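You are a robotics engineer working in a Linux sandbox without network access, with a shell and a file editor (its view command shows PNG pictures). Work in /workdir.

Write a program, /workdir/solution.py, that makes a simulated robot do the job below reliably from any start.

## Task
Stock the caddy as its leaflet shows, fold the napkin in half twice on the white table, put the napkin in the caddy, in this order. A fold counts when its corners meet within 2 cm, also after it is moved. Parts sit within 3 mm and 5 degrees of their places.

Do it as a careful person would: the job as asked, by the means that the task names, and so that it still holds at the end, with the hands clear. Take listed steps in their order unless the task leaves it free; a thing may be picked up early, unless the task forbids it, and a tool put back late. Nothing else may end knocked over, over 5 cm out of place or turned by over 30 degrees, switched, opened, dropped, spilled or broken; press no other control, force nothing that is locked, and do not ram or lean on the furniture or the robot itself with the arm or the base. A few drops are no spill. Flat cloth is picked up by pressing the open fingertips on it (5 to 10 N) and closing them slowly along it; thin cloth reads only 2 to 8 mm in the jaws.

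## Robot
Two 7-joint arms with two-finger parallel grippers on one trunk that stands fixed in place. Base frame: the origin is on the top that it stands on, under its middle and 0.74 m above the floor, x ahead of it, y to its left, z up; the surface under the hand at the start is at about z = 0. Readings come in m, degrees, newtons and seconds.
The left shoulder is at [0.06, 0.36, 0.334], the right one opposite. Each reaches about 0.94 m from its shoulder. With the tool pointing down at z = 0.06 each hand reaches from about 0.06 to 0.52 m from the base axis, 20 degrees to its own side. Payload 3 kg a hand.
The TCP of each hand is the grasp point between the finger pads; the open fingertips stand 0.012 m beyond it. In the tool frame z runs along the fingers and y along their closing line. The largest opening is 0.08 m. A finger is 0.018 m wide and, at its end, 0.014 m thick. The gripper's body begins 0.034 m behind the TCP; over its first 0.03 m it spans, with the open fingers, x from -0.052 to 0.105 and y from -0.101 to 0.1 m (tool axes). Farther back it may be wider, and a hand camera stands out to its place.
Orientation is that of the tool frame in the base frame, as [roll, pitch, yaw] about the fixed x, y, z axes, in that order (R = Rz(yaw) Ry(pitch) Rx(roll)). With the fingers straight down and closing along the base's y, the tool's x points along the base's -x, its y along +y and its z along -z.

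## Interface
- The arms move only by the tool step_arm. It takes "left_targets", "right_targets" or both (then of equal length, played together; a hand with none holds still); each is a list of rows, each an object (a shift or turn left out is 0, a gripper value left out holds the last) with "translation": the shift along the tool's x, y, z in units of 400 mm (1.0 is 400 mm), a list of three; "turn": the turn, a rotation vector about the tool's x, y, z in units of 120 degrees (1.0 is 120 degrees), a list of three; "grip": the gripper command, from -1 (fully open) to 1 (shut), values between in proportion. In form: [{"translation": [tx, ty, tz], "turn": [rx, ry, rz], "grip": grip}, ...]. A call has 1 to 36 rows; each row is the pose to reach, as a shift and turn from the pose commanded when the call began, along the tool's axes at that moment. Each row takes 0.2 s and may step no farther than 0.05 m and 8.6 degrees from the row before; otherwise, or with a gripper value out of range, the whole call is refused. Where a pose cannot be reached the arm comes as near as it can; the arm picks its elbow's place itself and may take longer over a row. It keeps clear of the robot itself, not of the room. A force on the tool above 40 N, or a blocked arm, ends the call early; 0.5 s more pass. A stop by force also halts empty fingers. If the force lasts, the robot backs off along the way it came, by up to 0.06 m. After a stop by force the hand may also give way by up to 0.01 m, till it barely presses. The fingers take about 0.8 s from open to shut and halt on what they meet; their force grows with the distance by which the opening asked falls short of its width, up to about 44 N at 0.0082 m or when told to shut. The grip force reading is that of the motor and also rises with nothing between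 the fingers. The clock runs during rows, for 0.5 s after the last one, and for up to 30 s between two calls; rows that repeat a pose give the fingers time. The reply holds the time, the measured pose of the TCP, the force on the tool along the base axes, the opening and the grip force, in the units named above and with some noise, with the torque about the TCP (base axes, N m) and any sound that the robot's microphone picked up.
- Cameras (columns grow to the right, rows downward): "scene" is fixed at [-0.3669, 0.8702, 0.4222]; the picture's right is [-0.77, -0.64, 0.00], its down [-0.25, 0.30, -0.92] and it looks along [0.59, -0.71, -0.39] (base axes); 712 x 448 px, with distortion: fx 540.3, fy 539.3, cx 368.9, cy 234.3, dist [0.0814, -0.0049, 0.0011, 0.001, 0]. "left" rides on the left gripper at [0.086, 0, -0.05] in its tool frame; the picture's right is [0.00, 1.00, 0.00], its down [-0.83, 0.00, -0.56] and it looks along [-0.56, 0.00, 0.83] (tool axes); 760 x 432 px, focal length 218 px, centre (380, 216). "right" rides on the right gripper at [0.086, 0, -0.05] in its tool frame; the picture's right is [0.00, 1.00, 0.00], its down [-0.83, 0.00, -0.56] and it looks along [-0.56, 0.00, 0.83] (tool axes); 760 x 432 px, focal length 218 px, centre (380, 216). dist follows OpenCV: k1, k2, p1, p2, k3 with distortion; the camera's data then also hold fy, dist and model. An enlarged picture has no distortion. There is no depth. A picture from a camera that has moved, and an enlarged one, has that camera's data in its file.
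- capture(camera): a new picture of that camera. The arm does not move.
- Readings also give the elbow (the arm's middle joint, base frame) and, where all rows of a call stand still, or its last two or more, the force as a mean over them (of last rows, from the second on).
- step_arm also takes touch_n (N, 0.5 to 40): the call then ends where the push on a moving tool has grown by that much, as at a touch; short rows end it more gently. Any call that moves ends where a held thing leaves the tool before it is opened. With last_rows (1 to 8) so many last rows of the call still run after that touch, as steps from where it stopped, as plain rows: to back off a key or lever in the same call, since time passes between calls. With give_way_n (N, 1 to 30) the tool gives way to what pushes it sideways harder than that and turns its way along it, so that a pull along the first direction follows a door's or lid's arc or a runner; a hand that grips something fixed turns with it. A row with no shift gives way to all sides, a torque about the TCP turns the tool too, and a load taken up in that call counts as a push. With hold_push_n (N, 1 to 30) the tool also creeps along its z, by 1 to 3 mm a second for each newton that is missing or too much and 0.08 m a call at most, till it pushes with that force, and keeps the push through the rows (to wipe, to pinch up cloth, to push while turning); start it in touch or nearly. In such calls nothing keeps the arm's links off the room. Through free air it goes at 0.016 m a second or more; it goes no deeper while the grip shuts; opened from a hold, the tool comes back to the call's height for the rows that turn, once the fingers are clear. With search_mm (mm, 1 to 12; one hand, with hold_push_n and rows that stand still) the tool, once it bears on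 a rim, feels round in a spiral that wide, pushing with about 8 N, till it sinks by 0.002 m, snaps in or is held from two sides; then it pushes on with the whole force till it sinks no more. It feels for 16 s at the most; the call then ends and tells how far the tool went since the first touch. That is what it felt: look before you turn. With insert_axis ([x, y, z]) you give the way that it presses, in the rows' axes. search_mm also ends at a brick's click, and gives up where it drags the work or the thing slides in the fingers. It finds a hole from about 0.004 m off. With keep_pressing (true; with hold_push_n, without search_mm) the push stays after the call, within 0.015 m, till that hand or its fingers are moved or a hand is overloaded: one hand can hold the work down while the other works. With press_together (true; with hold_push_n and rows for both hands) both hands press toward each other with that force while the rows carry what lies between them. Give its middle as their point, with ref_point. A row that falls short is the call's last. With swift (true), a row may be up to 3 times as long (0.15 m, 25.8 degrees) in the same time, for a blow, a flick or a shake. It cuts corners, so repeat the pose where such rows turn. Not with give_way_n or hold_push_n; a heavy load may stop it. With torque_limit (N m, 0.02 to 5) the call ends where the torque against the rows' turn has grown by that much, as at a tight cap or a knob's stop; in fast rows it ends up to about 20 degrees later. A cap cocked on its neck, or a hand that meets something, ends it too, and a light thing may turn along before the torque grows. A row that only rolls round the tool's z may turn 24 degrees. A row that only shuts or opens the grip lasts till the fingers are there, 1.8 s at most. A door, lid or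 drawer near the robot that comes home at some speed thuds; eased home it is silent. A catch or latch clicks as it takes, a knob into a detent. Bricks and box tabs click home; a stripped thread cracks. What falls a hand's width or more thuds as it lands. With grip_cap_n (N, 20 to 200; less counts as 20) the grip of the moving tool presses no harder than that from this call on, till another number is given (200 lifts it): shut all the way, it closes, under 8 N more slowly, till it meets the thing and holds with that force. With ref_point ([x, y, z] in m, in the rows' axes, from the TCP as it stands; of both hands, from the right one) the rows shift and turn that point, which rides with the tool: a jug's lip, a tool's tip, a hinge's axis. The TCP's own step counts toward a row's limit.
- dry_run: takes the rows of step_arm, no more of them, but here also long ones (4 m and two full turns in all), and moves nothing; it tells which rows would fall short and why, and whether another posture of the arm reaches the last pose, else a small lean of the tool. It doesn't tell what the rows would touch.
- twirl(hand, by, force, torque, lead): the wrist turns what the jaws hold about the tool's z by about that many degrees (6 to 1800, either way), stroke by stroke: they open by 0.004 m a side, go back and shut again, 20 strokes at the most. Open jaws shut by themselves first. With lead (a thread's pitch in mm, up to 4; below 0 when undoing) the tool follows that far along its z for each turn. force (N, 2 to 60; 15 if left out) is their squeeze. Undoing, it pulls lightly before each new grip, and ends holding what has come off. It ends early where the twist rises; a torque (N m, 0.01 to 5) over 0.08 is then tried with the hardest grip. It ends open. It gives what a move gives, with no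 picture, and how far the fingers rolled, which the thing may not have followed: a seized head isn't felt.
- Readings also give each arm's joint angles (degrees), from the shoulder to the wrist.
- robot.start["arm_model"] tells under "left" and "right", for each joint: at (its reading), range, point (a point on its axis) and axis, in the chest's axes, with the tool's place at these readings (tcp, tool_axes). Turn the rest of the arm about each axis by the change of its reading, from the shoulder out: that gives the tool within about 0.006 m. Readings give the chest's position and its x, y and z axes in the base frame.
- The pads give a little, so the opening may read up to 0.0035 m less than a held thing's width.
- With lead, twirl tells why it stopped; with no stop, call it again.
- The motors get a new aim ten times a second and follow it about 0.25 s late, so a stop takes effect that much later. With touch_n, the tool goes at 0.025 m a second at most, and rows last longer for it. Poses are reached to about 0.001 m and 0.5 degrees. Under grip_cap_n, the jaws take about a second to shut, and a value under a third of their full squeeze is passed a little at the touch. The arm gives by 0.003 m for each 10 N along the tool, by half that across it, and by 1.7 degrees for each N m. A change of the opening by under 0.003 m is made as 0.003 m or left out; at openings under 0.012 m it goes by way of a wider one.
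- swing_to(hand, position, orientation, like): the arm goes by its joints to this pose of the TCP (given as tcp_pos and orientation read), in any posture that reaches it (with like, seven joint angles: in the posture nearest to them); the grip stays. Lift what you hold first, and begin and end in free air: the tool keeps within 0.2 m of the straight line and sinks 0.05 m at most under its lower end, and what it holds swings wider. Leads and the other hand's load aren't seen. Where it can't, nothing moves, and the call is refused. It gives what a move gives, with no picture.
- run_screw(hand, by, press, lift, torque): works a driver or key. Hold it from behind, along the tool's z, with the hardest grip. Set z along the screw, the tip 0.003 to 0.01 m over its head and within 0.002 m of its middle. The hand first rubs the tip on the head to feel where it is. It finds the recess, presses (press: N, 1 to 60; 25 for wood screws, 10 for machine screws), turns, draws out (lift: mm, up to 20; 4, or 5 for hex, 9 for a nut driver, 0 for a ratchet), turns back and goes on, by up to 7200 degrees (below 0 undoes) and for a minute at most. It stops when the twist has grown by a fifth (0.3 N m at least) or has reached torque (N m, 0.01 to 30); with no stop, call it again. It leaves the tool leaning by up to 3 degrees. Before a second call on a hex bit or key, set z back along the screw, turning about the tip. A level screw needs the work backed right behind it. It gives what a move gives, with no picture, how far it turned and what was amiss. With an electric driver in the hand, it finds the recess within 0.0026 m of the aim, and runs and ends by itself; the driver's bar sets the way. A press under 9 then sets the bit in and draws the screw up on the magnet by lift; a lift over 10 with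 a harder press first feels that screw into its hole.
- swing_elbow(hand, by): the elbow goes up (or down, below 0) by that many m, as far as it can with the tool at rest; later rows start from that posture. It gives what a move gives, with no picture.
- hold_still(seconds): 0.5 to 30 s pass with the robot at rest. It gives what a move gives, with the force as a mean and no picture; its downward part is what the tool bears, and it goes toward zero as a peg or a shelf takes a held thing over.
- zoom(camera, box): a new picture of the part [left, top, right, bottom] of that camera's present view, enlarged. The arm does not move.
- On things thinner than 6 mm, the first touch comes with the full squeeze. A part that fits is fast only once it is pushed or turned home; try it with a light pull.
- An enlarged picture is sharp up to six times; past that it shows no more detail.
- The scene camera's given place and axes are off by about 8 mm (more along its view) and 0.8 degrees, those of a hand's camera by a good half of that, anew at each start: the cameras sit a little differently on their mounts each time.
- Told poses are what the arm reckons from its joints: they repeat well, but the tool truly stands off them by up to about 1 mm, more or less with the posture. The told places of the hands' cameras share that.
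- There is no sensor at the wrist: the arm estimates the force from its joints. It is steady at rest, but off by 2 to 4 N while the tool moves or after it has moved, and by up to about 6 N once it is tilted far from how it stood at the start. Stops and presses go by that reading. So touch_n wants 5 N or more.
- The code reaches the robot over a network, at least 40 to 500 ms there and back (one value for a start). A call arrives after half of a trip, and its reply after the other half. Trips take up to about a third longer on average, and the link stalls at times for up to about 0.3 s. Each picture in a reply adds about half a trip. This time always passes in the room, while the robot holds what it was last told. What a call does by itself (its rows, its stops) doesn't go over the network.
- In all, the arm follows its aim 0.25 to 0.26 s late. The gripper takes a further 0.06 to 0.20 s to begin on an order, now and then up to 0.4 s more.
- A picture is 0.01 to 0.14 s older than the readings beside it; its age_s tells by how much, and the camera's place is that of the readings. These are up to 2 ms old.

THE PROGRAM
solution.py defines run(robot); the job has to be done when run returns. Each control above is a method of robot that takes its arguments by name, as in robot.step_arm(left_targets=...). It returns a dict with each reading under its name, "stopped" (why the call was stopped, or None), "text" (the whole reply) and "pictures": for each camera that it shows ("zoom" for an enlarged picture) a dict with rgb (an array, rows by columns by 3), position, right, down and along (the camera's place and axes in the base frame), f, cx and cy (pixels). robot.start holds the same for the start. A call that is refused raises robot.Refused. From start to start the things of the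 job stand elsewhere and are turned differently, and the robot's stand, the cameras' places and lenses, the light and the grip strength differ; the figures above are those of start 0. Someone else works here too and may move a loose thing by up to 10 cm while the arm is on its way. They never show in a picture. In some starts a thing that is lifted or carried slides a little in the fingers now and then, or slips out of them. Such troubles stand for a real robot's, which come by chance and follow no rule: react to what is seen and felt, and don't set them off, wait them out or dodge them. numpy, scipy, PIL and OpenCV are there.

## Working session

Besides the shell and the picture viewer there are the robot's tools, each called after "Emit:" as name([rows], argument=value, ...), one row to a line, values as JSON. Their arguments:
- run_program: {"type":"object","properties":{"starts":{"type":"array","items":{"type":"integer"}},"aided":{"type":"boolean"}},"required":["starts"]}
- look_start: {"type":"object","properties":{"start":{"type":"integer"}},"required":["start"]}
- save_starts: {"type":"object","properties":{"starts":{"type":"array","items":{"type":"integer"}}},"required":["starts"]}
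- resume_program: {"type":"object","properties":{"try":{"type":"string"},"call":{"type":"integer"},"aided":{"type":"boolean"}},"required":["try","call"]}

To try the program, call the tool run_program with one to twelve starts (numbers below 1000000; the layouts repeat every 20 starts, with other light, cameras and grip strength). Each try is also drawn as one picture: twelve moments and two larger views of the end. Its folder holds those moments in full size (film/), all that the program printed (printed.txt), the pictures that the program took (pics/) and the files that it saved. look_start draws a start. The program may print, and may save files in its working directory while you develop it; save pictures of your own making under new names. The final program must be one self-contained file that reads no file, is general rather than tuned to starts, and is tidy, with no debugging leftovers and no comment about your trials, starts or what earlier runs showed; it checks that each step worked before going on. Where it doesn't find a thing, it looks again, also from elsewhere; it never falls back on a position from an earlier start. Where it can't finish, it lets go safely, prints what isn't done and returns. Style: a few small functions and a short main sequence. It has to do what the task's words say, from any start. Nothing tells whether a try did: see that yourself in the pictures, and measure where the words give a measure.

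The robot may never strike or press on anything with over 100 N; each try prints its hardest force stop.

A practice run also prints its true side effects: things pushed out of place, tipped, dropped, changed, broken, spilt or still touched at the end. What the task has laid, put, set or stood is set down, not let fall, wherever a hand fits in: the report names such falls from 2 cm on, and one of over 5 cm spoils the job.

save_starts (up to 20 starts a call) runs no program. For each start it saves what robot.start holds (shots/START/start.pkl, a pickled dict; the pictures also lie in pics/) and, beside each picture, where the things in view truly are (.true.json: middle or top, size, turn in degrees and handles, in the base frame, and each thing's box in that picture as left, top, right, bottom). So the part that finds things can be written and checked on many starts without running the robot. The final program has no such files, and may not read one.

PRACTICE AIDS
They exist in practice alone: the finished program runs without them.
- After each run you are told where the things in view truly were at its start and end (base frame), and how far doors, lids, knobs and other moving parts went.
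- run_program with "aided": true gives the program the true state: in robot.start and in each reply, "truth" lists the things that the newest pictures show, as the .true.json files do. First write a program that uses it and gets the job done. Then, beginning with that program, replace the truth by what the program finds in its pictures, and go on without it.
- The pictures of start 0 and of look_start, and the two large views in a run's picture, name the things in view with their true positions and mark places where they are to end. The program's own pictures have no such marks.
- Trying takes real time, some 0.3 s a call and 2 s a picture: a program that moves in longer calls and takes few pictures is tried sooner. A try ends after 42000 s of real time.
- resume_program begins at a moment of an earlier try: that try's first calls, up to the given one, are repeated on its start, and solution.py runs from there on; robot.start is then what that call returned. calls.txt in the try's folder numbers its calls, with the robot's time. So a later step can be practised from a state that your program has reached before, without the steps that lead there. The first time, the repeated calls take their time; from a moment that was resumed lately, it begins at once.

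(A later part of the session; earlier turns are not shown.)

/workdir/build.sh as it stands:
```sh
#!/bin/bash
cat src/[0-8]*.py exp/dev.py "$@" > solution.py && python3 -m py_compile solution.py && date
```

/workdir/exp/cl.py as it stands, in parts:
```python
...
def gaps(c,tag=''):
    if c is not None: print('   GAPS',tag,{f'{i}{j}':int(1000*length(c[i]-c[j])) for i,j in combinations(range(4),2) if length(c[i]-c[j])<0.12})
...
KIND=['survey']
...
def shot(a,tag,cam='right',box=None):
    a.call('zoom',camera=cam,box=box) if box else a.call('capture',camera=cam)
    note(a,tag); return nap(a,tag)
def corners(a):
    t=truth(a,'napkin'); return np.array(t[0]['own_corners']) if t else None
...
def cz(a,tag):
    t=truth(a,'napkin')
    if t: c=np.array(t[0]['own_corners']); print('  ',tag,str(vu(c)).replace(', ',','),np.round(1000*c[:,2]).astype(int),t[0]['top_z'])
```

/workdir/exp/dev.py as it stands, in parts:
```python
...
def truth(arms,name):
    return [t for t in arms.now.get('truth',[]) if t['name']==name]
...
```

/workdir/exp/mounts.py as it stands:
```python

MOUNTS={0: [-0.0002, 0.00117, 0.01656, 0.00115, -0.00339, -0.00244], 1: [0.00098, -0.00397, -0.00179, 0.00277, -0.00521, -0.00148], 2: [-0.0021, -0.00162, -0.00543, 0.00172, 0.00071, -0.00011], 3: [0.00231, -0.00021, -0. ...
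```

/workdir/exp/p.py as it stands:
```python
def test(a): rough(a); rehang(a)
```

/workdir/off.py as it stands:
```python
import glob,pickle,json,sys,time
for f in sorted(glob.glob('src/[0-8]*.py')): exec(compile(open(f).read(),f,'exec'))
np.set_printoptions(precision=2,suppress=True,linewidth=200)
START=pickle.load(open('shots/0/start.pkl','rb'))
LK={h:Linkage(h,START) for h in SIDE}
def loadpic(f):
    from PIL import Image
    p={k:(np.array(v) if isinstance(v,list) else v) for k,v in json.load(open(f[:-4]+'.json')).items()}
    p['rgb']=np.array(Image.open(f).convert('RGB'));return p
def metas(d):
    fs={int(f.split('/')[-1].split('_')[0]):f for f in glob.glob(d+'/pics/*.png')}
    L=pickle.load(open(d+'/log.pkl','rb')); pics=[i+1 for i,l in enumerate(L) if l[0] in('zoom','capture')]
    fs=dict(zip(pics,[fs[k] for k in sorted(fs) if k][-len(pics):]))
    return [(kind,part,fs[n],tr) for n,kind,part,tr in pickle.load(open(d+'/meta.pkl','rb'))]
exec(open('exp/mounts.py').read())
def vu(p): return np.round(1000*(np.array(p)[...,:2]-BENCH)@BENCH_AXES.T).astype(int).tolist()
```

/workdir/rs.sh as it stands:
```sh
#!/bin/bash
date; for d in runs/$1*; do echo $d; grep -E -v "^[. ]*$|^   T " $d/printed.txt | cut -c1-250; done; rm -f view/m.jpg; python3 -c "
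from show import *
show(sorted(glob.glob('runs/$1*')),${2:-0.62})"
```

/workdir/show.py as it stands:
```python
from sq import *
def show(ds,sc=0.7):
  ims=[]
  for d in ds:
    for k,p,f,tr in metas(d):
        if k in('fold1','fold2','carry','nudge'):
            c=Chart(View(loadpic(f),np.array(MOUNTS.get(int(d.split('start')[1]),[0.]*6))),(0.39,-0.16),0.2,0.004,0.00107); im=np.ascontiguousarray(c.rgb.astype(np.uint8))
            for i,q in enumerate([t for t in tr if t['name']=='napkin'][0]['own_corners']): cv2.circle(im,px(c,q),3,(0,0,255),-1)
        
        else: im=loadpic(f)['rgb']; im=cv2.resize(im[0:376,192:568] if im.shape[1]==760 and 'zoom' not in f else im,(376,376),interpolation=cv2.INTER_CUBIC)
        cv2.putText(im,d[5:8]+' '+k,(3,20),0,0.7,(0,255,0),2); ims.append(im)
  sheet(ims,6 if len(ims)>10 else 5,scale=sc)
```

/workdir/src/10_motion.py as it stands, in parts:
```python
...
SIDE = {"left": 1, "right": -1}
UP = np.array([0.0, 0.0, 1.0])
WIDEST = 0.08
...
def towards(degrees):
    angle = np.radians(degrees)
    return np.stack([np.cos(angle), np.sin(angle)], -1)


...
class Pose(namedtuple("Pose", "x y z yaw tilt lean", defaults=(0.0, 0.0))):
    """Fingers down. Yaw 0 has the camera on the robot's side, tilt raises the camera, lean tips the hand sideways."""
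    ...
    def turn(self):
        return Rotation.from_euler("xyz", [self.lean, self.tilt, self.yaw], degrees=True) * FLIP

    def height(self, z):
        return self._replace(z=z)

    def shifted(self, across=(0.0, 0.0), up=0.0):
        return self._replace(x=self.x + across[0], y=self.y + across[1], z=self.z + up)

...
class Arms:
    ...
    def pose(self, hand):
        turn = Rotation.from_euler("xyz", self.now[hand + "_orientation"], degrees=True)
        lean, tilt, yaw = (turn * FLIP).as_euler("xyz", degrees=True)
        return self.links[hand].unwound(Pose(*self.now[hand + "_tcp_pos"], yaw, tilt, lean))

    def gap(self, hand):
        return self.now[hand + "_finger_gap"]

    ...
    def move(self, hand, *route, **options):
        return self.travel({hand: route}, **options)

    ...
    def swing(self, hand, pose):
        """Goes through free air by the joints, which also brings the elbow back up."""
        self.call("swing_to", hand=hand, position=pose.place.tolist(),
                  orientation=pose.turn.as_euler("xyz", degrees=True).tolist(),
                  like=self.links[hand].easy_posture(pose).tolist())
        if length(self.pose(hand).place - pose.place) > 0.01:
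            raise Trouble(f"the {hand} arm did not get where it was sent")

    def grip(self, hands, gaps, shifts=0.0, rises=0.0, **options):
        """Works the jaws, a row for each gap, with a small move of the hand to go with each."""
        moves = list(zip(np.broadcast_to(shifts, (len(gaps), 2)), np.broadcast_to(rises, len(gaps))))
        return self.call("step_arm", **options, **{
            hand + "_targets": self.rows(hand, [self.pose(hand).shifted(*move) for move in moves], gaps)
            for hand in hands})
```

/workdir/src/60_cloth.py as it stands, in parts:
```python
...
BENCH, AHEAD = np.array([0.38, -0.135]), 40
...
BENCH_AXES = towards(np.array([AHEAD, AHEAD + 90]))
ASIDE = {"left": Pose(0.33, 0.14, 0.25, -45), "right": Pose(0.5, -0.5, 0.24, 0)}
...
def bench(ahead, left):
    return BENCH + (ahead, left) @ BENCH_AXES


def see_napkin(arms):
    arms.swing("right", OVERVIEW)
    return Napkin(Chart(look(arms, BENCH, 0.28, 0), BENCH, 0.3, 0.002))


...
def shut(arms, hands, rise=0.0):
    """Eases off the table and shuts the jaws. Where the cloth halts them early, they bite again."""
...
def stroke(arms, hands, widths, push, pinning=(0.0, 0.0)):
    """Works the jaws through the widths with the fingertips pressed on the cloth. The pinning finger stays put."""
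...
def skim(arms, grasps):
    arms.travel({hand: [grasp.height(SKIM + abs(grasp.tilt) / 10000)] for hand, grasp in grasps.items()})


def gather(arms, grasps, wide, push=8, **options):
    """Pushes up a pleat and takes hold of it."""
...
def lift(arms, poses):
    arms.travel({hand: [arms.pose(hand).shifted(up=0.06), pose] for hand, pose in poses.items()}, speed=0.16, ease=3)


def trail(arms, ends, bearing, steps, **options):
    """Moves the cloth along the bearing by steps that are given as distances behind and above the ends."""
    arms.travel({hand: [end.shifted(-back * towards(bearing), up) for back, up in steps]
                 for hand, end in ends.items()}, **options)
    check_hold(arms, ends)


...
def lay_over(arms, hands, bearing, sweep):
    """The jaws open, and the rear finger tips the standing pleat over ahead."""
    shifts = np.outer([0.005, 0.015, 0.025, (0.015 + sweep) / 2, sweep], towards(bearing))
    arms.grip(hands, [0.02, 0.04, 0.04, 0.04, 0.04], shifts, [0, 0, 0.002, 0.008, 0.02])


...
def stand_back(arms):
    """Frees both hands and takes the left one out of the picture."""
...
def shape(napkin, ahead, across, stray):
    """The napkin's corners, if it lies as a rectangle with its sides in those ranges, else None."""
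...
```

View /workdir/view/a.jpg

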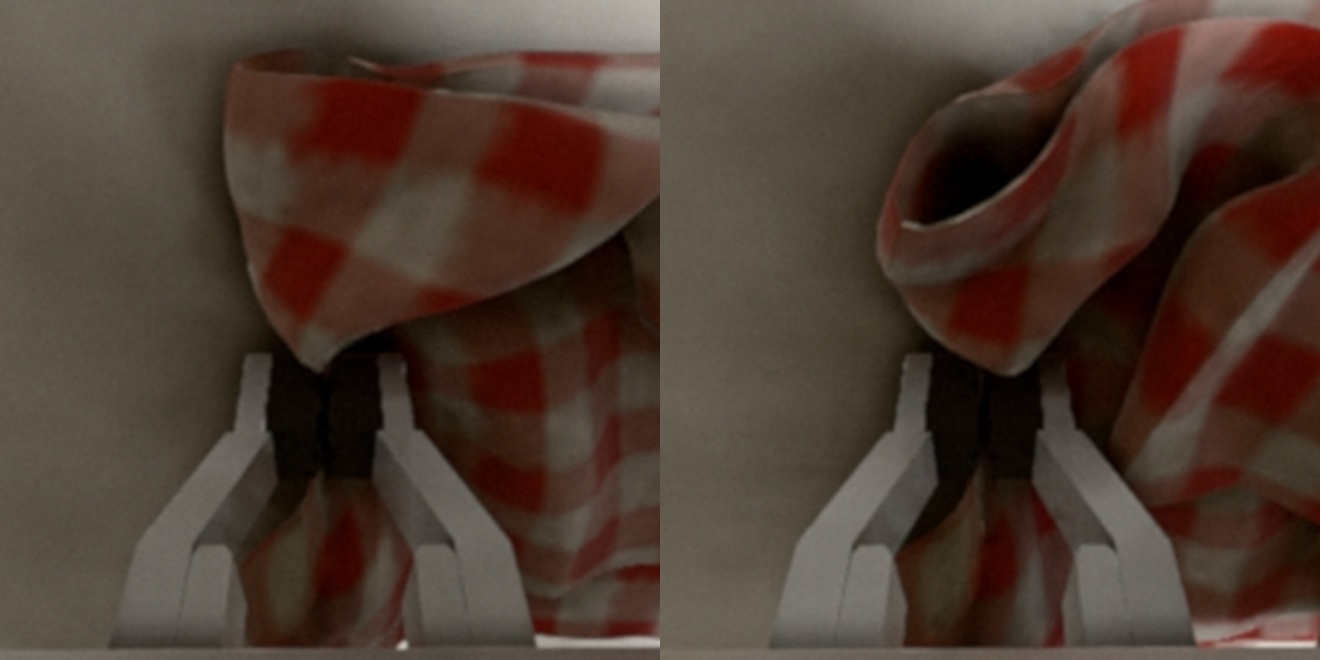

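```bash
cd /workdir && cat > exp/w7.py <<'E'
V=BENCH_AXES[1]
def neck(a,hand='left',u=0.0,v=-0.019,first=(0.052,),last=0.08,push=8,tilt=0):
    g=Pose(*bench(u,v),0.045,40,tilt)
    a.swing(hand,g.height(0.12)); a.move(hand,g,gap=WIDEST)
    for w in first:
        skim(a,{hand:g}); stroke(a,[hand],(0.08,w),push); cz(a,'stroke')
        a.grip([hand],[w,last],rises=0.008)
    shot(a,'ruck',hand)
    skim(a,{hand:g}); stroke(a,[hand],(last,0.045),push); cz(a,'45'); 
    st=stroke(a,[hand],(0.045,0.013),push); cz(a,'13'); print('   gap',a.gap(hand),a.now[hand+'_grasp_force'],st)
    shut(a,[hand],0.0015+0.0003*push); cz(a,'shut'); shot(a,'shut',hand)
    end=Pose(*bench(u,-0.08),0.026,AHEAD,tilt); hang=0.115; ends={hand:end}; b=AHEAD-90
    lift(a,{hand:end.shifted(0.12*V,hang+0.03)}); shot(a,'hang',hand); cz(a,'hang')
    trail(a,ends,b,[(hang+0.09,hang+0.03)],speed=0.14,ease=3); cz(a,'hang')
    trail(a,ends,b,[(hang+0.08,hang+0.01),(hang-0.03,hang-0.03),(0.02,0.012),(0,0)],speed=0.11,ease=3); cz(a,'landed'); shot(a,'landed',hand)
    lay_over(a,[hand],b,0.07); cz(a,'over')
def main(a):
    global CAP
    CAP=1000; a.mount=np.array(MOUNTS[1]); a.swing('right',ASIDE['right']); test(a)
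    stand_back(a); KIND[0]='fold2'; n=see_napkin(a); gaps(corners(a),'2'); cz(a,'end'); shape(n,(0.13,0.2),(0.13,0.2),0.03)
E
echo "def test(a): neck(a)" > exp/p.py; ./build.sh exp/mounts.py exp/cl.py exp/w7.py exp/p.py
```

```text
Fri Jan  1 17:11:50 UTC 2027
```

Emit:
resume_program(try="071_start1", call=79, aided=true)

```text
start 1: the program ran to its end; ended at 214 s after 22 calls; force stops 0; side effects: none; picture: runs/072_start1/film.png
truly, at the start (base frame, m): white salt shaker middle [0.402, -0.447, 0.04], turned 90.0 degrees; black pepper shaker middle [0.402, -0.52, 0.04], turned 90.0 degrees; hot sauce bottle middle [0.402, -0.593, 0.064], turned -90.0 degrees; honey pot middle [0.328, -0.56, 0.031], turned 90.0 degrees; honey pot lid middle [0.328, -0.48, 0.021], turned 90.0 degrees; steel shaker cap middle [0.254, -0.447, 0.014], turned 90.0 degrees; steel shaker cap middle [0.254, -0.52, 0.014], turned 90.0 degrees; black sauce cap middle [0.254, -0.593, 0.015], turned 90.0 degrees; napkin middle [0.411, -0.239, 0.024], its own corners [[0.364, -0.354, 0.004], [0.411, -0.261, 0.001], [0.502, -0.132, 0.001], [0.342, -0.228, 0.006]], 22% lying open; white table top [0.365, -0.085, 0.0], turned -90.0 degrees; caddy top [0.328, -0.52, 0.006], turned -90.0 degrees; wooden table caddy middle [0.357, -0.52, 0.011], turned -90.0 degrees; leaflet middle [0.632, 0.268, 0.133], turned -95.0 degrees
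truly, at the end (base frame, m): white salt shaker middle [0.402, -0.447, 0.04], turned 90.0 degrees; black pepper shaker middle [0.402, -0.52, 0.04], turned 90.0 degrees; hot sauce bottle middle [0.402, -0.593, 0.064], turned -90.0 degrees; honey pot middle [0.328, -0.56, 0.031], turned 90.0 degrees; honey pot lid middle [0.328, -0.48, 0.021], turned 90.0 degrees; steel shaker cap middle [0.254, -0.447, 0.014], turned 90.0 degrees; steel shaker cap middle [0.254, -0.52, 0.014], turned 90.0 degrees; black sauce cap middle [0.254, -0.593, 0.015], turned 90.0 degrees; napkin middle [0.408, -0.172, 0.005], its own corners [[0.445, -0.079, 0.001], [0.405, -0.063, 0.004], [0.399, -0.046, 0.001], [0.417, -0.077, 0.001]], 28% lying open; white table top [0.365, -0.085, 0.0], turned -90.0 degrees; caddy top [0.328, -0.52, 0.006], turned -90.0 degrees; blue shorts middle [0.334, 0.352, 0.04], its own corners (two of the hem, then the upper outer ends) [[0.391, 0.168, 0.034], [0.407, 0.186, 0.042], [0.487, 0.3, 0.033], [0.487, 0.289, 0.042]], the middle of its top edge [0.495, 0.48, 0.048], 33% lying open; folded beige shorts middle [0.346, 0.325, 0.024], turned -89.0 degrees; folded grey shorts middle [0.338, 0.322, 0.008], turned -91.0 degrees; leaflet middle [0.632, 0.268, 0.133], turned -95.0 degrees; wooden table caddy middle [0.357, -0.52, 0.011], turned -90.0 degrees
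```

```bash
cd /workdir && ./rs.sh 072 0.7
```

```text
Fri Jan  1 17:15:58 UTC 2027
runs/072_start1
   stroke [[75,-174],[76,127],[69,135],[73,-166]] [2 3 1 1] 0.027
   45 [[75,-157],[76,109],[69,117],[73,-149]] [2 3 1 1] 0.045
   13 [[73,-143],[77,99],[72,113],[73,-137]] [2 3 1 1] 0.048
   gap 0.0114 1.4 stopped in row 14 (left hand): the held thing left the tool; the commanded pose is now the measured one
   pinch ('left', [0, -20], 40, 0, 0.0027, 23) 196
   shut [[75,-138],[77,105],[71,119],[74,-133]] [2 3 1 1] 0.044
   hang [[60,14],[53,51],[54,36],[63,30]] [37 21  1 38] 0.195
   hang [[61,99],[53,137],[51,112],[64,113]] [37 20  3 38] 0.195
   landed [[83,14],[64,52],[68,69],[64,34]] [1 3 1 1] 0.052
   over [[86,1],[65,39],[72,56],[66,21]] [1 4 1 1] 0.03
   GAPS 2 {'01': 43, '02': 56, '03': 28, '12': 18, '13': 18, '23': 35}
   end [[86,1],[65,39],[72,56],[66,21]] [1 4 1 1] 0.03
   shape [169, 193, 160, 178] [10, 1, 16, 3] 17 dg -7
real 215.977680683136 17:15:41
```

View /workdir/view/m.jpg

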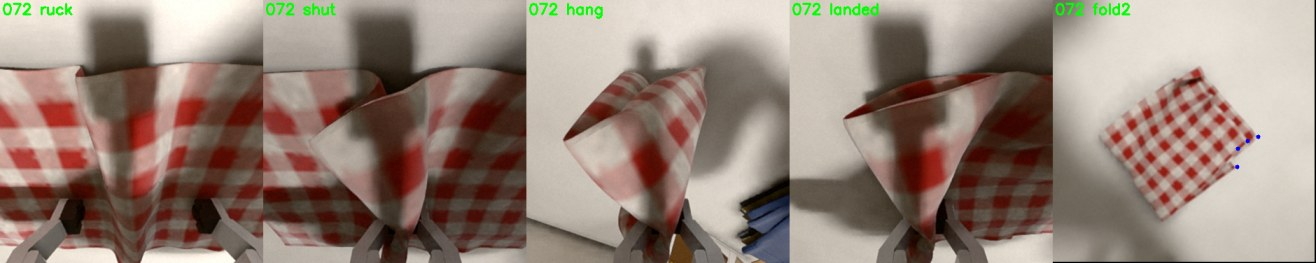

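```bash
cd /workdir; cat > exp/w8.py <<'E'
V=BENCH_AXES[1]
C0=[]
def gz(a,tag):
    c=corners(a)
    if not C0: C0.append(c)
    d=(c-C0[0])[:,:2]@BENCH_AXES.T*1000
    print('  ',tag,'top R/L',round(d[0,1]),round(-d[1,1]),'bot R/L',round(d[3,1]),round(-d[2,1]),'du',d[:,0].round().astype(int),'h',truth(a,'napkin')[0]['top_z'],[(round(1000*a.gap(h),1),round(a.now[h+'_grasp_force']),round(a.now[h+'_ft_force'][2]),round(1000*a.pose(h).z,1)) for h in SIDE if a.pose(h).z<0.1])
def neck(a,hand='left',u=0.0,v=-0.019,first=(0.068,),last=0.08,push=14,tilt=0,stops=(0.045,0.03,0.015)):
    g=Pose(*bench(u,v),0.045,40,tilt)
    a.swing(hand,g.height(0.12)); a.move(hand,g,gap=WIDEST); gz(a,'start')
    for w in first:
        skim(a,{hand:g}); stroke(a,[hand],(0.08,w),8); gz(a,'stroke')
        a.grip([hand],[w,last],rises=0.008)
    skim(a,{hand:g})
    for w0,w1 in zip((last,*stops),stops): st=stroke(a,[hand],(w0,w1),push); gz(a,f'{w1} {st and st[:20]}')
    down=a.pose(hand).turn.inv().apply(-UP)
    st=a.grip([hand],[0]*5,hold_push_n=push,insert_axis=down.tolist())['stopped']; gz(a,f'0 {st and st[:40]}')
    a.grip([hand],[0],rises=0.01); gz(a,'eased'); shot(a,'shut',hand)
    a.move(hand,a.pose(hand).shifted(up=0.03)); gz(a,'up30')
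def main(a):
    global CAP
    CAP=1000; a.mount=np.array(MOUNTS[1]); a.swing('right',ASIDE['right']); test(a)
E
echo "def test(a): neck(a)" > exp/p.py; ./build.sh exp/mounts.py exp/cl.py exp/w8.py exp/p.py
```

```text
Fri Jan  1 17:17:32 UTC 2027
```

Emit:
resume_program(try="072_start1", call=79, aided=true)

```text
start 1: the program ran to its end; ended at 201 s after 14 calls; force stops 0; side effects: tc napkin is still touched; picture: runs/073_start1/film.png
truly, at the start (base frame, m): white salt shaker middle [0.402, -0.447, 0.04], turned 90.0 degrees; black pepper shaker middle [0.402, -0.52, 0.04], turned 90.0 degrees; hot sauce bottle middle [0.402, -0.593, 0.064], turned -90.0 degrees; honey pot middle [0.328, -0.56, 0.031], turned 90.0 degrees; honey pot lid middle [0.328, -0.48, 0.021], turned 90.0 degrees; steel shaker cap middle [0.254, -0.447, 0.014], turned 90.0 degrees; steel shaker cap middle [0.254, -0.52, 0.014], turned 90.0 degrees; black sauce cap middle [0.254, -0.593, 0.015], turned 90.0 degrees; napkin middle [0.411, -0.239, 0.024], its own corners [[0.364, -0.354, 0.004], [0.411, -0.261, 0.001], [0.502, -0.132, 0.001], [0.342, -0.228, 0.006]], 22% lying open; white table top [0.365, -0.085, 0.0], turned -90.0 degrees; caddy top [0.328, -0.52, 0.006], turned -90.0 degrees; wooden table caddy middle [0.357, -0.52, 0.011], turned -90.0 degrees; leaflet middle [0.632, 0.268, 0.133], turned -95.0 degrees
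truly, at the end (base frame, m): white salt shaker middle [0.402, -0.447, 0.04], turned 90.0 degrees; black pepper shaker middle [0.402, -0.52, 0.04], turned 90.0 degrees; hot sauce bottle middle [0.402, -0.593, 0.064], turned -90.0 degrees; honey pot middle [0.328, -0.56, 0.031], turned 90.0 degrees; honey pot lid middle [0.328, -0.48, 0.021], turned 90.0 degrees; steel shaker cap middle [0.254, -0.447, 0.014], turned 90.0 degrees; steel shaker cap middle [0.254, -0.52, 0.014], turned 90.0 degrees; black sauce cap middle [0.254, -0.593, 0.015], turned 90.0 degrees; napkin middle [0.386, -0.15, 0.013], its own corners [[0.528, -0.2, 0.002], [0.371, -0.011, 0.003], [0.347, 0.004, 0.001], [0.524, -0.196, 0.001]], 40% lying open; white table top [0.365, -0.085, 0.0], turned -90.0 degrees; caddy top [0.328, -0.52, 0.006], turned -90.0 degrees; wooden table caddy middle [0.357, -0.52, 0.011], turned -90.0 degrees
```

```bash
cd /workdir && echo "def test(a): neck(a,u=0.052,tilt=33)" > exp/p.py; ./build.sh exp/mounts.py exp/cl.py exp/w8.py exp/p.py
```

```text
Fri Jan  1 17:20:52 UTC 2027
```

Emit:
resume_program(try="072_start1", call=79, aided=true)

```text
start 1: the program ran to its end; ended at 201 s after 14 calls; force stops 0; side effects: tc napkin is still touched; picture: runs/074_start1/film.png
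truly, at the start (base frame, m): white salt shaker middle [0.402, -0.447, 0.04], turned 90.0 degrees; black pepper shaker middle [0.402, -0.52, 0.04], turned 90.0 degrees; hot sauce bottle middle [0.402, -0.593, 0.064], turned -90.0 degrees; honey pot middle [0.328, -0.56, 0.031], turned 90.0 degrees; honey pot lid middle [0.328, -0.48, 0.021], turned 90.0 degrees; steel shaker cap middle [0.254, -0.447, 0.014], turned 90.0 degrees; steel shaker cap middle [0.254, -0.52, 0.014], turned 90.0 degrees; black sauce cap middle [0.254, -0.593, 0.015], turned 90.0 degrees; napkin middle [0.411, -0.239, 0.024], its own corners [[0.364, -0.354, 0.004], [0.411, -0.261, 0.001], [0.502, -0.132, 0.001], [0.342, -0.228, 0.006]], 22% lying open; white table top [0.365, -0.085, 0.0], turned -90.0 degrees; caddy top [0.328, -0.52, 0.006], turned -90.0 degrees; wooden table caddy middle [0.357, -0.52, 0.011], turned -90.0 degrees; leaflet middle [0.632, 0.268, 0.133], turned -95.0 degrees
truly, at the end (base frame, m): white salt shaker middle [0.402, -0.447, 0.04], turned 90.0 degrees; black pepper shaker middle [0.402, -0.52, 0.04], turned 90.0 degrees; hot sauce bottle middle [0.402, -0.593, 0.064], turned -90.0 degrees; honey pot middle [0.328, -0.56, 0.031], turned 90.0 degrees; honey pot lid middle [0.328, -0.48, 0.021], turned 90.0 degrees; steel shaker cap middle [0.254, -0.447, 0.014], turned 90.0 degrees; steel shaker cap middle [0.254, -0.52, 0.014], turned 90.0 degrees; black sauce cap middle [0.254, -0.593, 0.015], turned 90.0 degrees; napkin middle [0.404, -0.144, 0.013], its own corners [[0.549, -0.173, 0.002], [0.413, -0.004, 0.003], [0.394, 0.007, 0.001], [0.542, -0.173, 0.001]], 41% lying open; white table top [0.365, -0.085, 0.0], turned -90.0 degrees; caddy top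 [0.328, -0.52, 0.006], turned -90.0 degrees; wooden table caddy middle [0.357, -0.52, 0.011], turned -90.0 degrees; leaflet middle [0.632, 0.268, 0.133], turned -95.0 degrees
```

```bash
cd /workdir && ./rs.sh "07[34]" 0.9
```

```text
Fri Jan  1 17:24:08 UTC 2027
runs/073_start1
   start top R/L 0 0 bot R/L 0 0 du [0 0 0 0] h 0.017 [(80.1, 0, 2, 46.2)]
   stroke top R/L 6 6 bot R/L 6 7 du [ 0 -1 -2  0] h 0.02 [(67.2, 0, 7, 13.8)]
   0.045 None top R/L 19 24 bot R/L 18 24 du [ 0 -1 -2  0] h 0.031 [(43.8, 2, 13, 13.9)]
   0.03 None top R/L 23 31 bot R/L 22 30 du [ 0 -2 -2  0] h 0.036 [(29.1, 3, 14, 13.8)]
   0.015 stopped in row 10 (l top R/L 29 30 bot R/L 26 24 du [-2 -3 -3 -2] h 0.037 [(13.5, 0, 2, 14.3)]
   0 None top R/L 32 36 bot R/L 29 24 du [-2 -4 -4 -2] h 0.036 [(3.0, 6, 15, 13.8)]
   eased top R/L 32 32 bot R/L 30 20 du [-3 -4 -5 -2] h 0.036 [(2.7, 5, 0, 16.8)]
   up30 top R/L 43 40 bot R/L 40 23 du [-3 -4 -6 -3] h 0.066 [(2.7, 5, -1, 47.1)]
real 159.51028299331665 17:20:22
runs/074_start1
   start top R/L 0 0 bot R/L 0 0 du [0 0 0 0] h 0.017 [(80.1, 0, 1, 46.0)]
   stroke top R/L 7 7 bot R/L 6 7 du [4 4 4 4] h 0.018 [(67.5, 1, 8, 16.8)]
   0.045 None top R/L 24 31 bot R/L 24 30 du [16 16 18 15] h 0.031 [(44.4, 2, 15, 16.9)]
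   0.03 None top R/L 33 41 bot R/L 32 40 du [21 21 23 19] h 0.03 [(29.7, 2, 15, 16.9)]
   0.015 stopped in row 10 (l top R/L 38 47 bot R/L 34 44 du [24 27 28 20] h 0.033 [(13.2, 0, 0, 17.4)]
   0 None top R/L 38 53 bot R/L 35 44 du [26 29 29 22] h 0.035 [(4.2, 5, 14, 16.8)]
   eased top R/L 41 51 bot R/L 37 41 du [27 30 29 22] h 0.037 [(3.9, 4, -2, 19.9)]
   up30 top R/L 50 62 bot R/L 46 50 du [30 33 32 26] h 0.065 [(3.9, 4, -2, 49.5)]
real 154.8158950805664 17:23:37
```

```bash
cd /workdir; cat > exp/w9.py <<'E'
V=BENCH_AXES[1]
def conv(a,frm=0.05,depth=0.046,push=10,top=0.09,z=0.052,lean=38,extra=0.0,v0=-0.184,v1=0.146,uh=0.076,tilt=8):
    hand='right'; w=depth+0.012; p=Pose(*bench(uh-frm,v0+depth-w/2),0.045,40,tilt,2)
    a.swing(hand,p.height(0.1)); a.move(hand,p,gap=w)
    gather(a,{hand:p},w,push,pinning=V); cz(a,'edge')
    p=a.pose(hand); run=v1-v0-2*depth+extra
    arc=[p.shifted(run/2*(1-c)*V).height(0.025+(z-0.025)*(1-c)/2+top*s)._replace(lean=-lean*min(1,(1-c)*0.8)) for c,s in towards(np.arange(30,181,25))]
    a.move(hand,*arc[:3],speed=0.12); shot(a,'top',hand); cz(a,'top')
    a.move(hand,*arc[3:],speed=0.12); shot(a,'down',hand); cz(a,'down')
    a.grip([hand],[0.015,0.03],np.outer([0.002,0.004],V)); cz(a,'open')
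    a.move(hand,a.pose(hand).shifted(0.04*V,0.03),speed=0.1); cz(a,'off'); shot(a,'off',hand)
    a.move(hand,a.pose(hand).height(0.15)._replace(lean=0))
def main(a):
    global CAP
    CAP=1000; a.mount=np.array(MOUNTS[1]); test(a)
    KIND[0]='fold2'; a.swing('right',Pose(*bench(0.07,0.06),0.17,40,25)); shot(a,'end'); gaps(corners(a),'2'); cz(a,'end')
E
echo "def test(a): conv(a)" > exp/p.py; ./build.sh exp/mounts.py exp/cl.py exp/w9.py exp/p.py
```

```text
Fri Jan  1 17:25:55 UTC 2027
```

Emit:
resume_program(try="074_start1", call=79, aided=true)

```text
start 1: the program ran to its end; ended at 186 s after 8 calls; force stops 0; side effects: tc napkin is still touched; picture: runs/075_start1/film.png
truly, at the start (base frame, m): white salt shaker middle [0.402, -0.447, 0.04], turned 90.0 degrees; black pepper shaker middle [0.402, -0.52, 0.04], turned 90.0 degrees; hot sauce bottle middle [0.402, -0.593, 0.064], turned -90.0 degrees; honey pot middle [0.328, -0.56, 0.031], turned 90.0 degrees; honey pot lid middle [0.328, -0.48, 0.021], turned 90.0 degrees; steel shaker cap middle [0.254, -0.447, 0.014], turned 90.0 degrees; steel shaker cap middle [0.254, -0.52, 0.014], turned 90.0 degrees; black sauce cap middle [0.254, -0.593, 0.015], turned 90.0 degrees; napkin middle [0.411, -0.239, 0.024], its own corners [[0.364, -0.354, 0.004], [0.411, -0.261, 0.001], [0.502, -0.132, 0.001], [0.342, -0.228, 0.006]], 22% lying open; white table top [0.365, -0.085, 0.0], turned -90.0 degrees; caddy top [0.328, -0.52, 0.006], turned -90.0 degrees; wooden table caddy middle [0.357, -0.52, 0.011], turned -90.0 degrees; leaflet middle [0.632, 0.268, 0.133], turned -95.0 degrees
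truly, at the end (base frame, m): white salt shaker middle [0.402, -0.447, 0.04], turned 90.0 degrees; black pepper shaker middle [0.402, -0.52, 0.04], turned 90.0 degrees; hot sauce bottle middle [0.402, -0.593, 0.064], turned -90.0 degrees; honey pot middle [0.328, -0.56, 0.031], turned 90.0 degrees; honey pot lid middle [0.328, -0.48, 0.021], turned 90.0 degrees; steel shaker cap middle [0.254, -0.447, 0.014], turned 90.0 degrees; steel shaker cap middle [0.254, -0.52, 0.014], turned 90.0 degrees; black sauce cap middle [0.254, -0.593, 0.015], turned 90.0 degrees; napkin middle [0.361, -0.112, 0.035], its own corners [[0.429, -0.083, 0.117], [0.352, 0.019, 0.003], [0.341, 0.022, 0.001], [0.428, -0.084, 0.116]], 28% lying open; white table top [0.365, -0.085, 0.0], turned -90.0 degrees; caddy top [0.328, -0.52, 0.006], turned -90.0 degrees; blue shorts middle [0.334, 0.352, 0.04], its own corners (two of the hem, then the upper outer ends) [[0.391, 0.168, 0.034], [0.407, 0.186, 0.042], [0.487, 0.3, 0.033], [0.487, 0.289, 0.042]], the middle of its top edge [0.495, 0.48, 0.048], 33% lying open; folded beige shorts middle [0.346, 0.325, 0.024], turned -89.0 degrees; folded grey shorts middle [0.338, 0.322, 0.008], turned -91.0 degrees; leaflet middle [0.632, 0.268, 0.133], turned -95.0 degrees; wooden table caddy middle [0.357, -0.52, 0.011], turned -90.0 degrees
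```

```bash
cd /workdir && ./rs.sh 075 0.9
```

```text
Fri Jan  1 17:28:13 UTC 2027
runs/075_start1
   pinch ('right', [27, -144], 40, 8, 0.0027, 24) 182
   edge [[71,-152],[78,136],[71,145],[69,-151]] [3 3 1 3] 0.03
   top [[71,-53],[78,136],[71,145],[70,-54]] [115   3   1 114] 0.141
TROUBLE a move ended early: out of reach
EXC Trouble('a move ended early: out of reach') [('run', 1115), ('main', 1182), ('test', 1184), ('conv', 1176), ('move', 204), ('travel', 198)]
real 93.30782842636108 17:27:39
```

View /workdir/view/m.jpg

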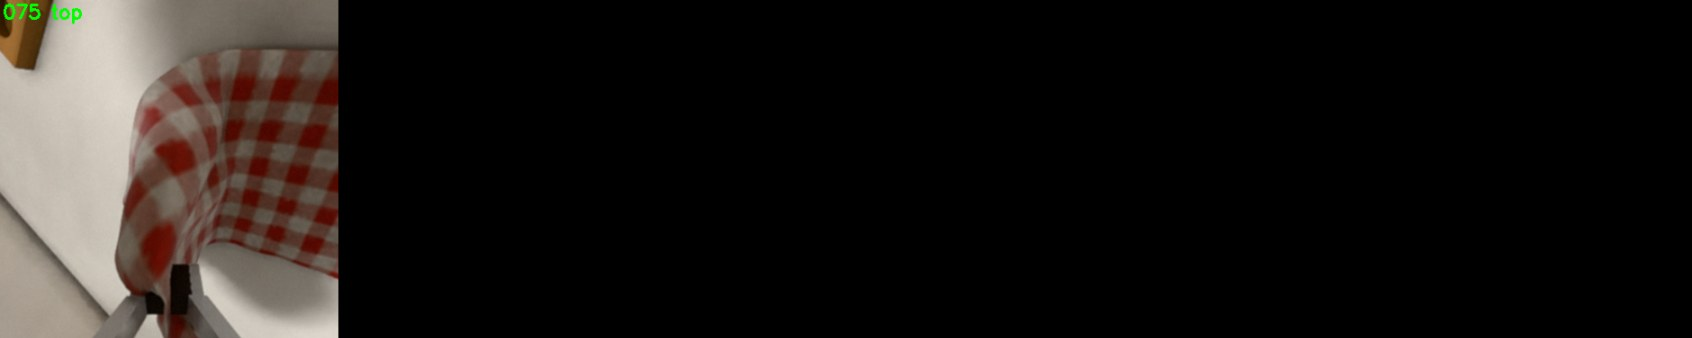

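```bash
cd /workdir && python3 -c "
import pickle
L=pickle.load(open('runs/075_start1/log.pkl','rb'))
for n,kw,now in L[-3:]: print(n,now['text'][:1500],'\n')
"; cat chk.py | head -30; cat dry.py | head -40; cat leaf.py | head -30
```

```text
step_arm time_s: 184.0
left_tcp_pos: [0.3298, 0.1396, 0.2502]
left_orientation: [-179.8, 0.0, 135.0]
left_ft_force: [-0.4, -2.7, 0.0]
left_torque: [0.44, -0.28, -0.07]
left_finger_gap: 0.0801
left_grasp_force: 0.0
left_joint angles: [38.9, -29.1, 0.3, 160.7, 0.5, 48.4, -6.2]
left_elbow: [-0.004, 0.4109, 0.6499]
right_tcp_pos: [0.4304, -0.1529, 0.1244]
right_orientation: [-154.8, -8.1, -139.8]
right_ft_force: [0.8, 0.3, 0.0]
right_torque: [0.1, -0.06, 0.02]
right_finger_gap: 0.0027
right_grasp_force: 23.7
right_joint angles: [39.6, 6.4, -3.9, 145.8, -40.4, 41.4, 27.6]
right_elbow: [0.154, -0.2899, 0.6391]
right joints allow a turn about the tool's z of: [90.0, -230.0]
chest position: [0.0, -0.0001, 0.3339]
chest axes: [[1.0, 0.0, 0.0], [0.0, 1.0, 0.0], [0.0, 0.0, 1.0]] 

capture taken 

step_arm time_s: 186.4
left_tcp_pos: [0.3298, 0.1397, 0.2502]
left_orientation: [-179.8, 0.0, 135.0]
left_ft_force: [-0.5, -2.6, 0.0]
left_torque: [0.43, -0.28, -0.07]
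left_finger_gap: 0.0801
left_grasp_force: 0.1
left_joint angles: [38.9, -29.2, 0.3, 160.7, 0.5, 48.4, -6.2]
left_elbow: [-0.004, 0.4109, 0.6499]
right_tcp_pos: [0.39, -0.1058, 0.1261]
right_orientation: [-142.0, -8.5, -139.6]
right_ft_force: [0.1, -0.4, -0.8]
right_torque: [0.09, -0.14, 0.19]
right_finger_gap: 0.0027
right_grasp_force: 24.1
right_joint angles: [47.8, 9.2, 1.5, 142.5, -47.1, 54.2, 43.2]
right_elbow: [0.1469, -0.2609, 0.633]
right hand out of reach, approached as far as the arm can: row 4 (row 4: the arm would meet the other arm; short by 0.013 m and 0.0 degrees)
right joints allow a turn about the tool's z of: [70.0, -250.0]
chest position: [0.0, -0.0001, 0.3339]
chest axes: [[1.0, 0.0, 0.0], [0.0, 1.0, 0.0], [0.0, 0.0, 1.0]] 

from leaf import *
cad=Caddy(0.357,-0.52,0); ST={p:cad.seat(p) for p in PARTS}
class Chk(Fake):
    lo=[9,9]
    def travel(s,routes,speed=0.2,ease=1,gap=None,**o):
        if not routes: return
        if 'touch_n' not in o:
          for h,t in zip(routes,between([[s.P[h],*map(LK[h].unwound,r)] for h,r in routes.items()],speed,ease)):
            for p in t: s.lo=[min(s.lo[0],leaf(p)[0]),min(s.lo[1],clearance(p,hand_points(0.04),cad,ST))]
        return Fake.travel(s,routes,speed,ease,gap,**o)
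    def grip(s,hands,gaps,shifts=0.0,rises=0.0,**o):
        mv=list(zip(np.broadcast_to(shifts,(len(gaps),2)),np.broadcast_to(rises,len(gaps))))
        s.now['stopped']=None; s.now['time_s']=0
        return s.travel({h:[s.P[h].shifted(*m) for m in mv] for h in hands})
    def rep(s,tag=''): print('=>',tag,'leaf %.3f caddy %.3f'%tuple(s.lo),s.P['left'].place,s.P['right'].place); s.lo=[9,9]
from off import *
import off
class Fake(Arms):
    def __init__(s): s.links=LK; s.now={'left_ft_force':np.zeros(3),'right_ft_force':np.zeros(3)}; s.P={}; s.failed_spots=[]
    def pose(s,h): return s.P[h]
    def call(s,*a,**k): pass
    def rows(s,*a,**k): pass
    def gap(s,h): return 0.002
    def swing(s,h,p): p=LK[h].unwound(p); s.P[h]=p; s.now[h+'_joint angles']=LK[h].easy_posture(p)
    def travel(s,routes,speed=0.2,ease=1,gap=None,**o):
        lines=[[s.P[h],*map(LK[h].unwound,r)] for h,r in routes.items()]
        T=dict(zip(routes,between(lines,speed,ease)))
        if 'touch_n' in o and len(T)==2:
            k=1+sum(length(l.spot-r.spot)<s.taut for l,r in zip(T['left'],T['right'])); T={h:t[:k] for h,t in T.items()}
        for h,t in T.items():
            q=s.now[h+'_joint angles']; ok=LK[h].follows(q,t); m=99;e=-9
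            for p in t:
                q=LK[h].solve(q,p); lo,hi=LK[h].model['range'].T; m=min(m,*(q-lo),*(hi-q)); e=max(e,SIDE[h]*(LK[h].forward(q)[3][3][1]-LK[h].shoulder[1]))
            s.now[h+'_joint angles']=q; s.P[h]=t[-1]; print(f"{h[0]}{'' if ok else '!!'}{m:.0f}/{e*100:.0f}",end=' ')
        return {'stopped':None}
from dry import *
import json,glob
LF=[]
for s in range(20):
    for f in glob.glob(f'shots/{s}/pics/*.true.json'):
        j=json.load(open(f)); th=j if isinstance(j,list) else j.get('things',j)
        L=[t for t in th if t['name']=='leaflet']
        if L: LF.append((s,L[0]['centre'],L[0]['yaw'])); break
def body(gap=0.05):
    ring=lambda r,z:[(r*c,r*s,z) for c,s in towards(np.arange(0,360,20))]
    return np.vstack([hand_points(gap)]+[ring(0.045,z) for z in np.arange(-0.1,-0.2,-0.02)]+[ring(0.06,z) for z in np.arange(-0.2,-0.31,-0.02)])
B=body()
def leaf(pose):
    P=pose.place+pose.turn.apply(B); out=[]
    for s,c,yaw in LF:
        d=P-np.array(c); n=towards(yaw+90); w=towards(yaw)
        a=d[:,:2]@n; b=d[:,:2]@w; z=d[:,2]; sl=np.array([0.193,0.265])/0.328
        along=a*sl[0]+z*sl[1]; nor=-a*sl[1]+z*sl[0]
        e=np.stack([np.abs(along)-0.164,np.abs(b)-0.21,nor-0.003],1)
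        out.append((length(np.maximum(e,0))+np.minimum(e.max(1),0)).min())
    return min(out),LF[int(np.argmin(out))][0],out[9]
def mutual(p,q,g=0.05):
    from scipy.spatial import cKDTree
    b=body(g); return cKDTree(p.place+p.turn.apply(b)).query(q.place+q.turn.apply(b))[0].min()
```

```bash
cd /workdir && sed -i "s/CAP=1000; a.mount=np.array(MOUNTS\[1\]); test(a)/CAP=1000; a.mount=np.array(MOUNTS[1]); a.swing('left',Pose(0.43,0.36,0.32,0)); test(a)/" exp/w9.py && ./build.sh exp/mounts.py exp/cl.py exp/w9.py exp/p.py
```

```text
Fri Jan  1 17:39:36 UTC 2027
```

Emit:
resume_program(try="075_start1", call=79, aided=true)

```text
start 1: the program ran to its end; ended at 208 s after 20 calls; force stops 0; side effects: none; picture: runs/076_start1/film.png
truly, at the start (base frame, m): white salt shaker middle [0.402, -0.447, 0.04], turned 90.0 degrees; black pepper shaker middle [0.402, -0.52, 0.04], turned 90.0 degrees; hot sauce bottle middle [0.402, -0.593, 0.064], turned -90.0 degrees; honey pot middle [0.328, -0.56, 0.031], turned 90.0 degrees; honey pot lid middle [0.328, -0.48, 0.021], turned 90.0 degrees; steel shaker cap middle [0.254, -0.447, 0.014], turned 90.0 degrees; steel shaker cap middle [0.254, -0.52, 0.014], turned 90.0 degrees; black sauce cap middle [0.254, -0.593, 0.015], turned 90.0 degrees; napkin middle [0.411, -0.239, 0.024], its own corners [[0.364, -0.354, 0.004], [0.411, -0.261, 0.001], [0.502, -0.132, 0.001], [0.342, -0.228, 0.006]], 22% lying open; white table top [0.365, -0.085, 0.0], turned -90.0 degrees; caddy top [0.328, -0.52, 0.006], turned -90.0 degrees; wooden table caddy middle [0.357, -0.52, 0.011], turned -90.0 degrees; leaflet middle [0.632, 0.268, 0.133], turned -95.0 degrees
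truly, at the end (base frame, m): white salt shaker middle [0.402, -0.447, 0.04], turned 90.0 degrees; black pepper shaker middle [0.402, -0.52, 0.04], turned 90.0 degrees; hot sauce bottle middle [0.402, -0.593, 0.064], turned -90.0 degrees; honey pot middle [0.328, -0.56, 0.031], turned 90.0 degrees; honey pot lid middle [0.328, -0.48, 0.021], turned 90.0 degrees; steel shaker cap middle [0.254, -0.447, 0.014], turned 90.0 degrees; steel shaker cap middle [0.254, -0.52, 0.014], turned 90.0 degrees; black sauce cap middle [0.254, -0.593, 0.015], turned 90.0 degrees; napkin middle [0.338, -0.081, 0.006], its own corners [[0.334, 0.039, 0.006], [0.352, 0.019, 0.002], [0.34, 0.023, 0.001], [0.352, 0.021, 0.016]], 25% lying open; white table top [0.365, -0.085, 0.0], turned -90.0 degrees; caddy top [0.328, -0.52, 0.006], turned -90.0 degrees; blue shorts middle [0.334, 0.352, 0.04], its own corners (two of the hem, then the upper outer ends) [[0.391, 0.168, 0.034], [0.407, 0.186, 0.042], [0.487, 0.3, 0.033], [0.487, 0.289, 0.042]], the middle of its top edge [0.495, 0.48, 0.048], 33% lying open; folded beige shorts middle [0.346, 0.325, 0.024], turned -89.0 degrees; leaflet middle [0.632, 0.268, 0.133], turned -95.0 degrees; folded grey shorts middle [0.338, 0.322, 0.008], turned -91.0 degrees; green jar lid middle [0.374, 0.593, 0.011], turned 90.0 degrees
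```

```bash
cd /workdir && ./rs.sh 076 0.9
```

```text
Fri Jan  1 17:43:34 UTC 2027
runs/076_start1
   reshut [('right', 0.0057, 3.5)]
   reshut [('right', 0.003, 11.0)]
   pinch ('right', [26, -145], 40, 8, 0.0027, 24) 197
   edge [[71,-157],[78,136],[71,147],[68,-158]] [11  3  1  6] 0.029
   top [[69,-58],[78,136],[70,146],[69,-61]] [130   3   1 121] 0.14
   down [[74,91],[78,136],[70,146],[72,82]] [46  4  1 46] 0.067
   open [[79,130],[78,136],[71,147],[80,106]] [37  3  1 42] 0.058
   off [[77,163],[78,136],[71,147],[79,138]] [ 6  2  1 16] 0.032
   GAPS 2 {'01': 27, '02': 17, '03': 27, '12': 12, '13': 14, '23': 19}
   end [[77,163],[78,136],[71,147],[79,138]] [ 6  2  1 16] 0.032
real 207.23720741271973 17:43:18
```

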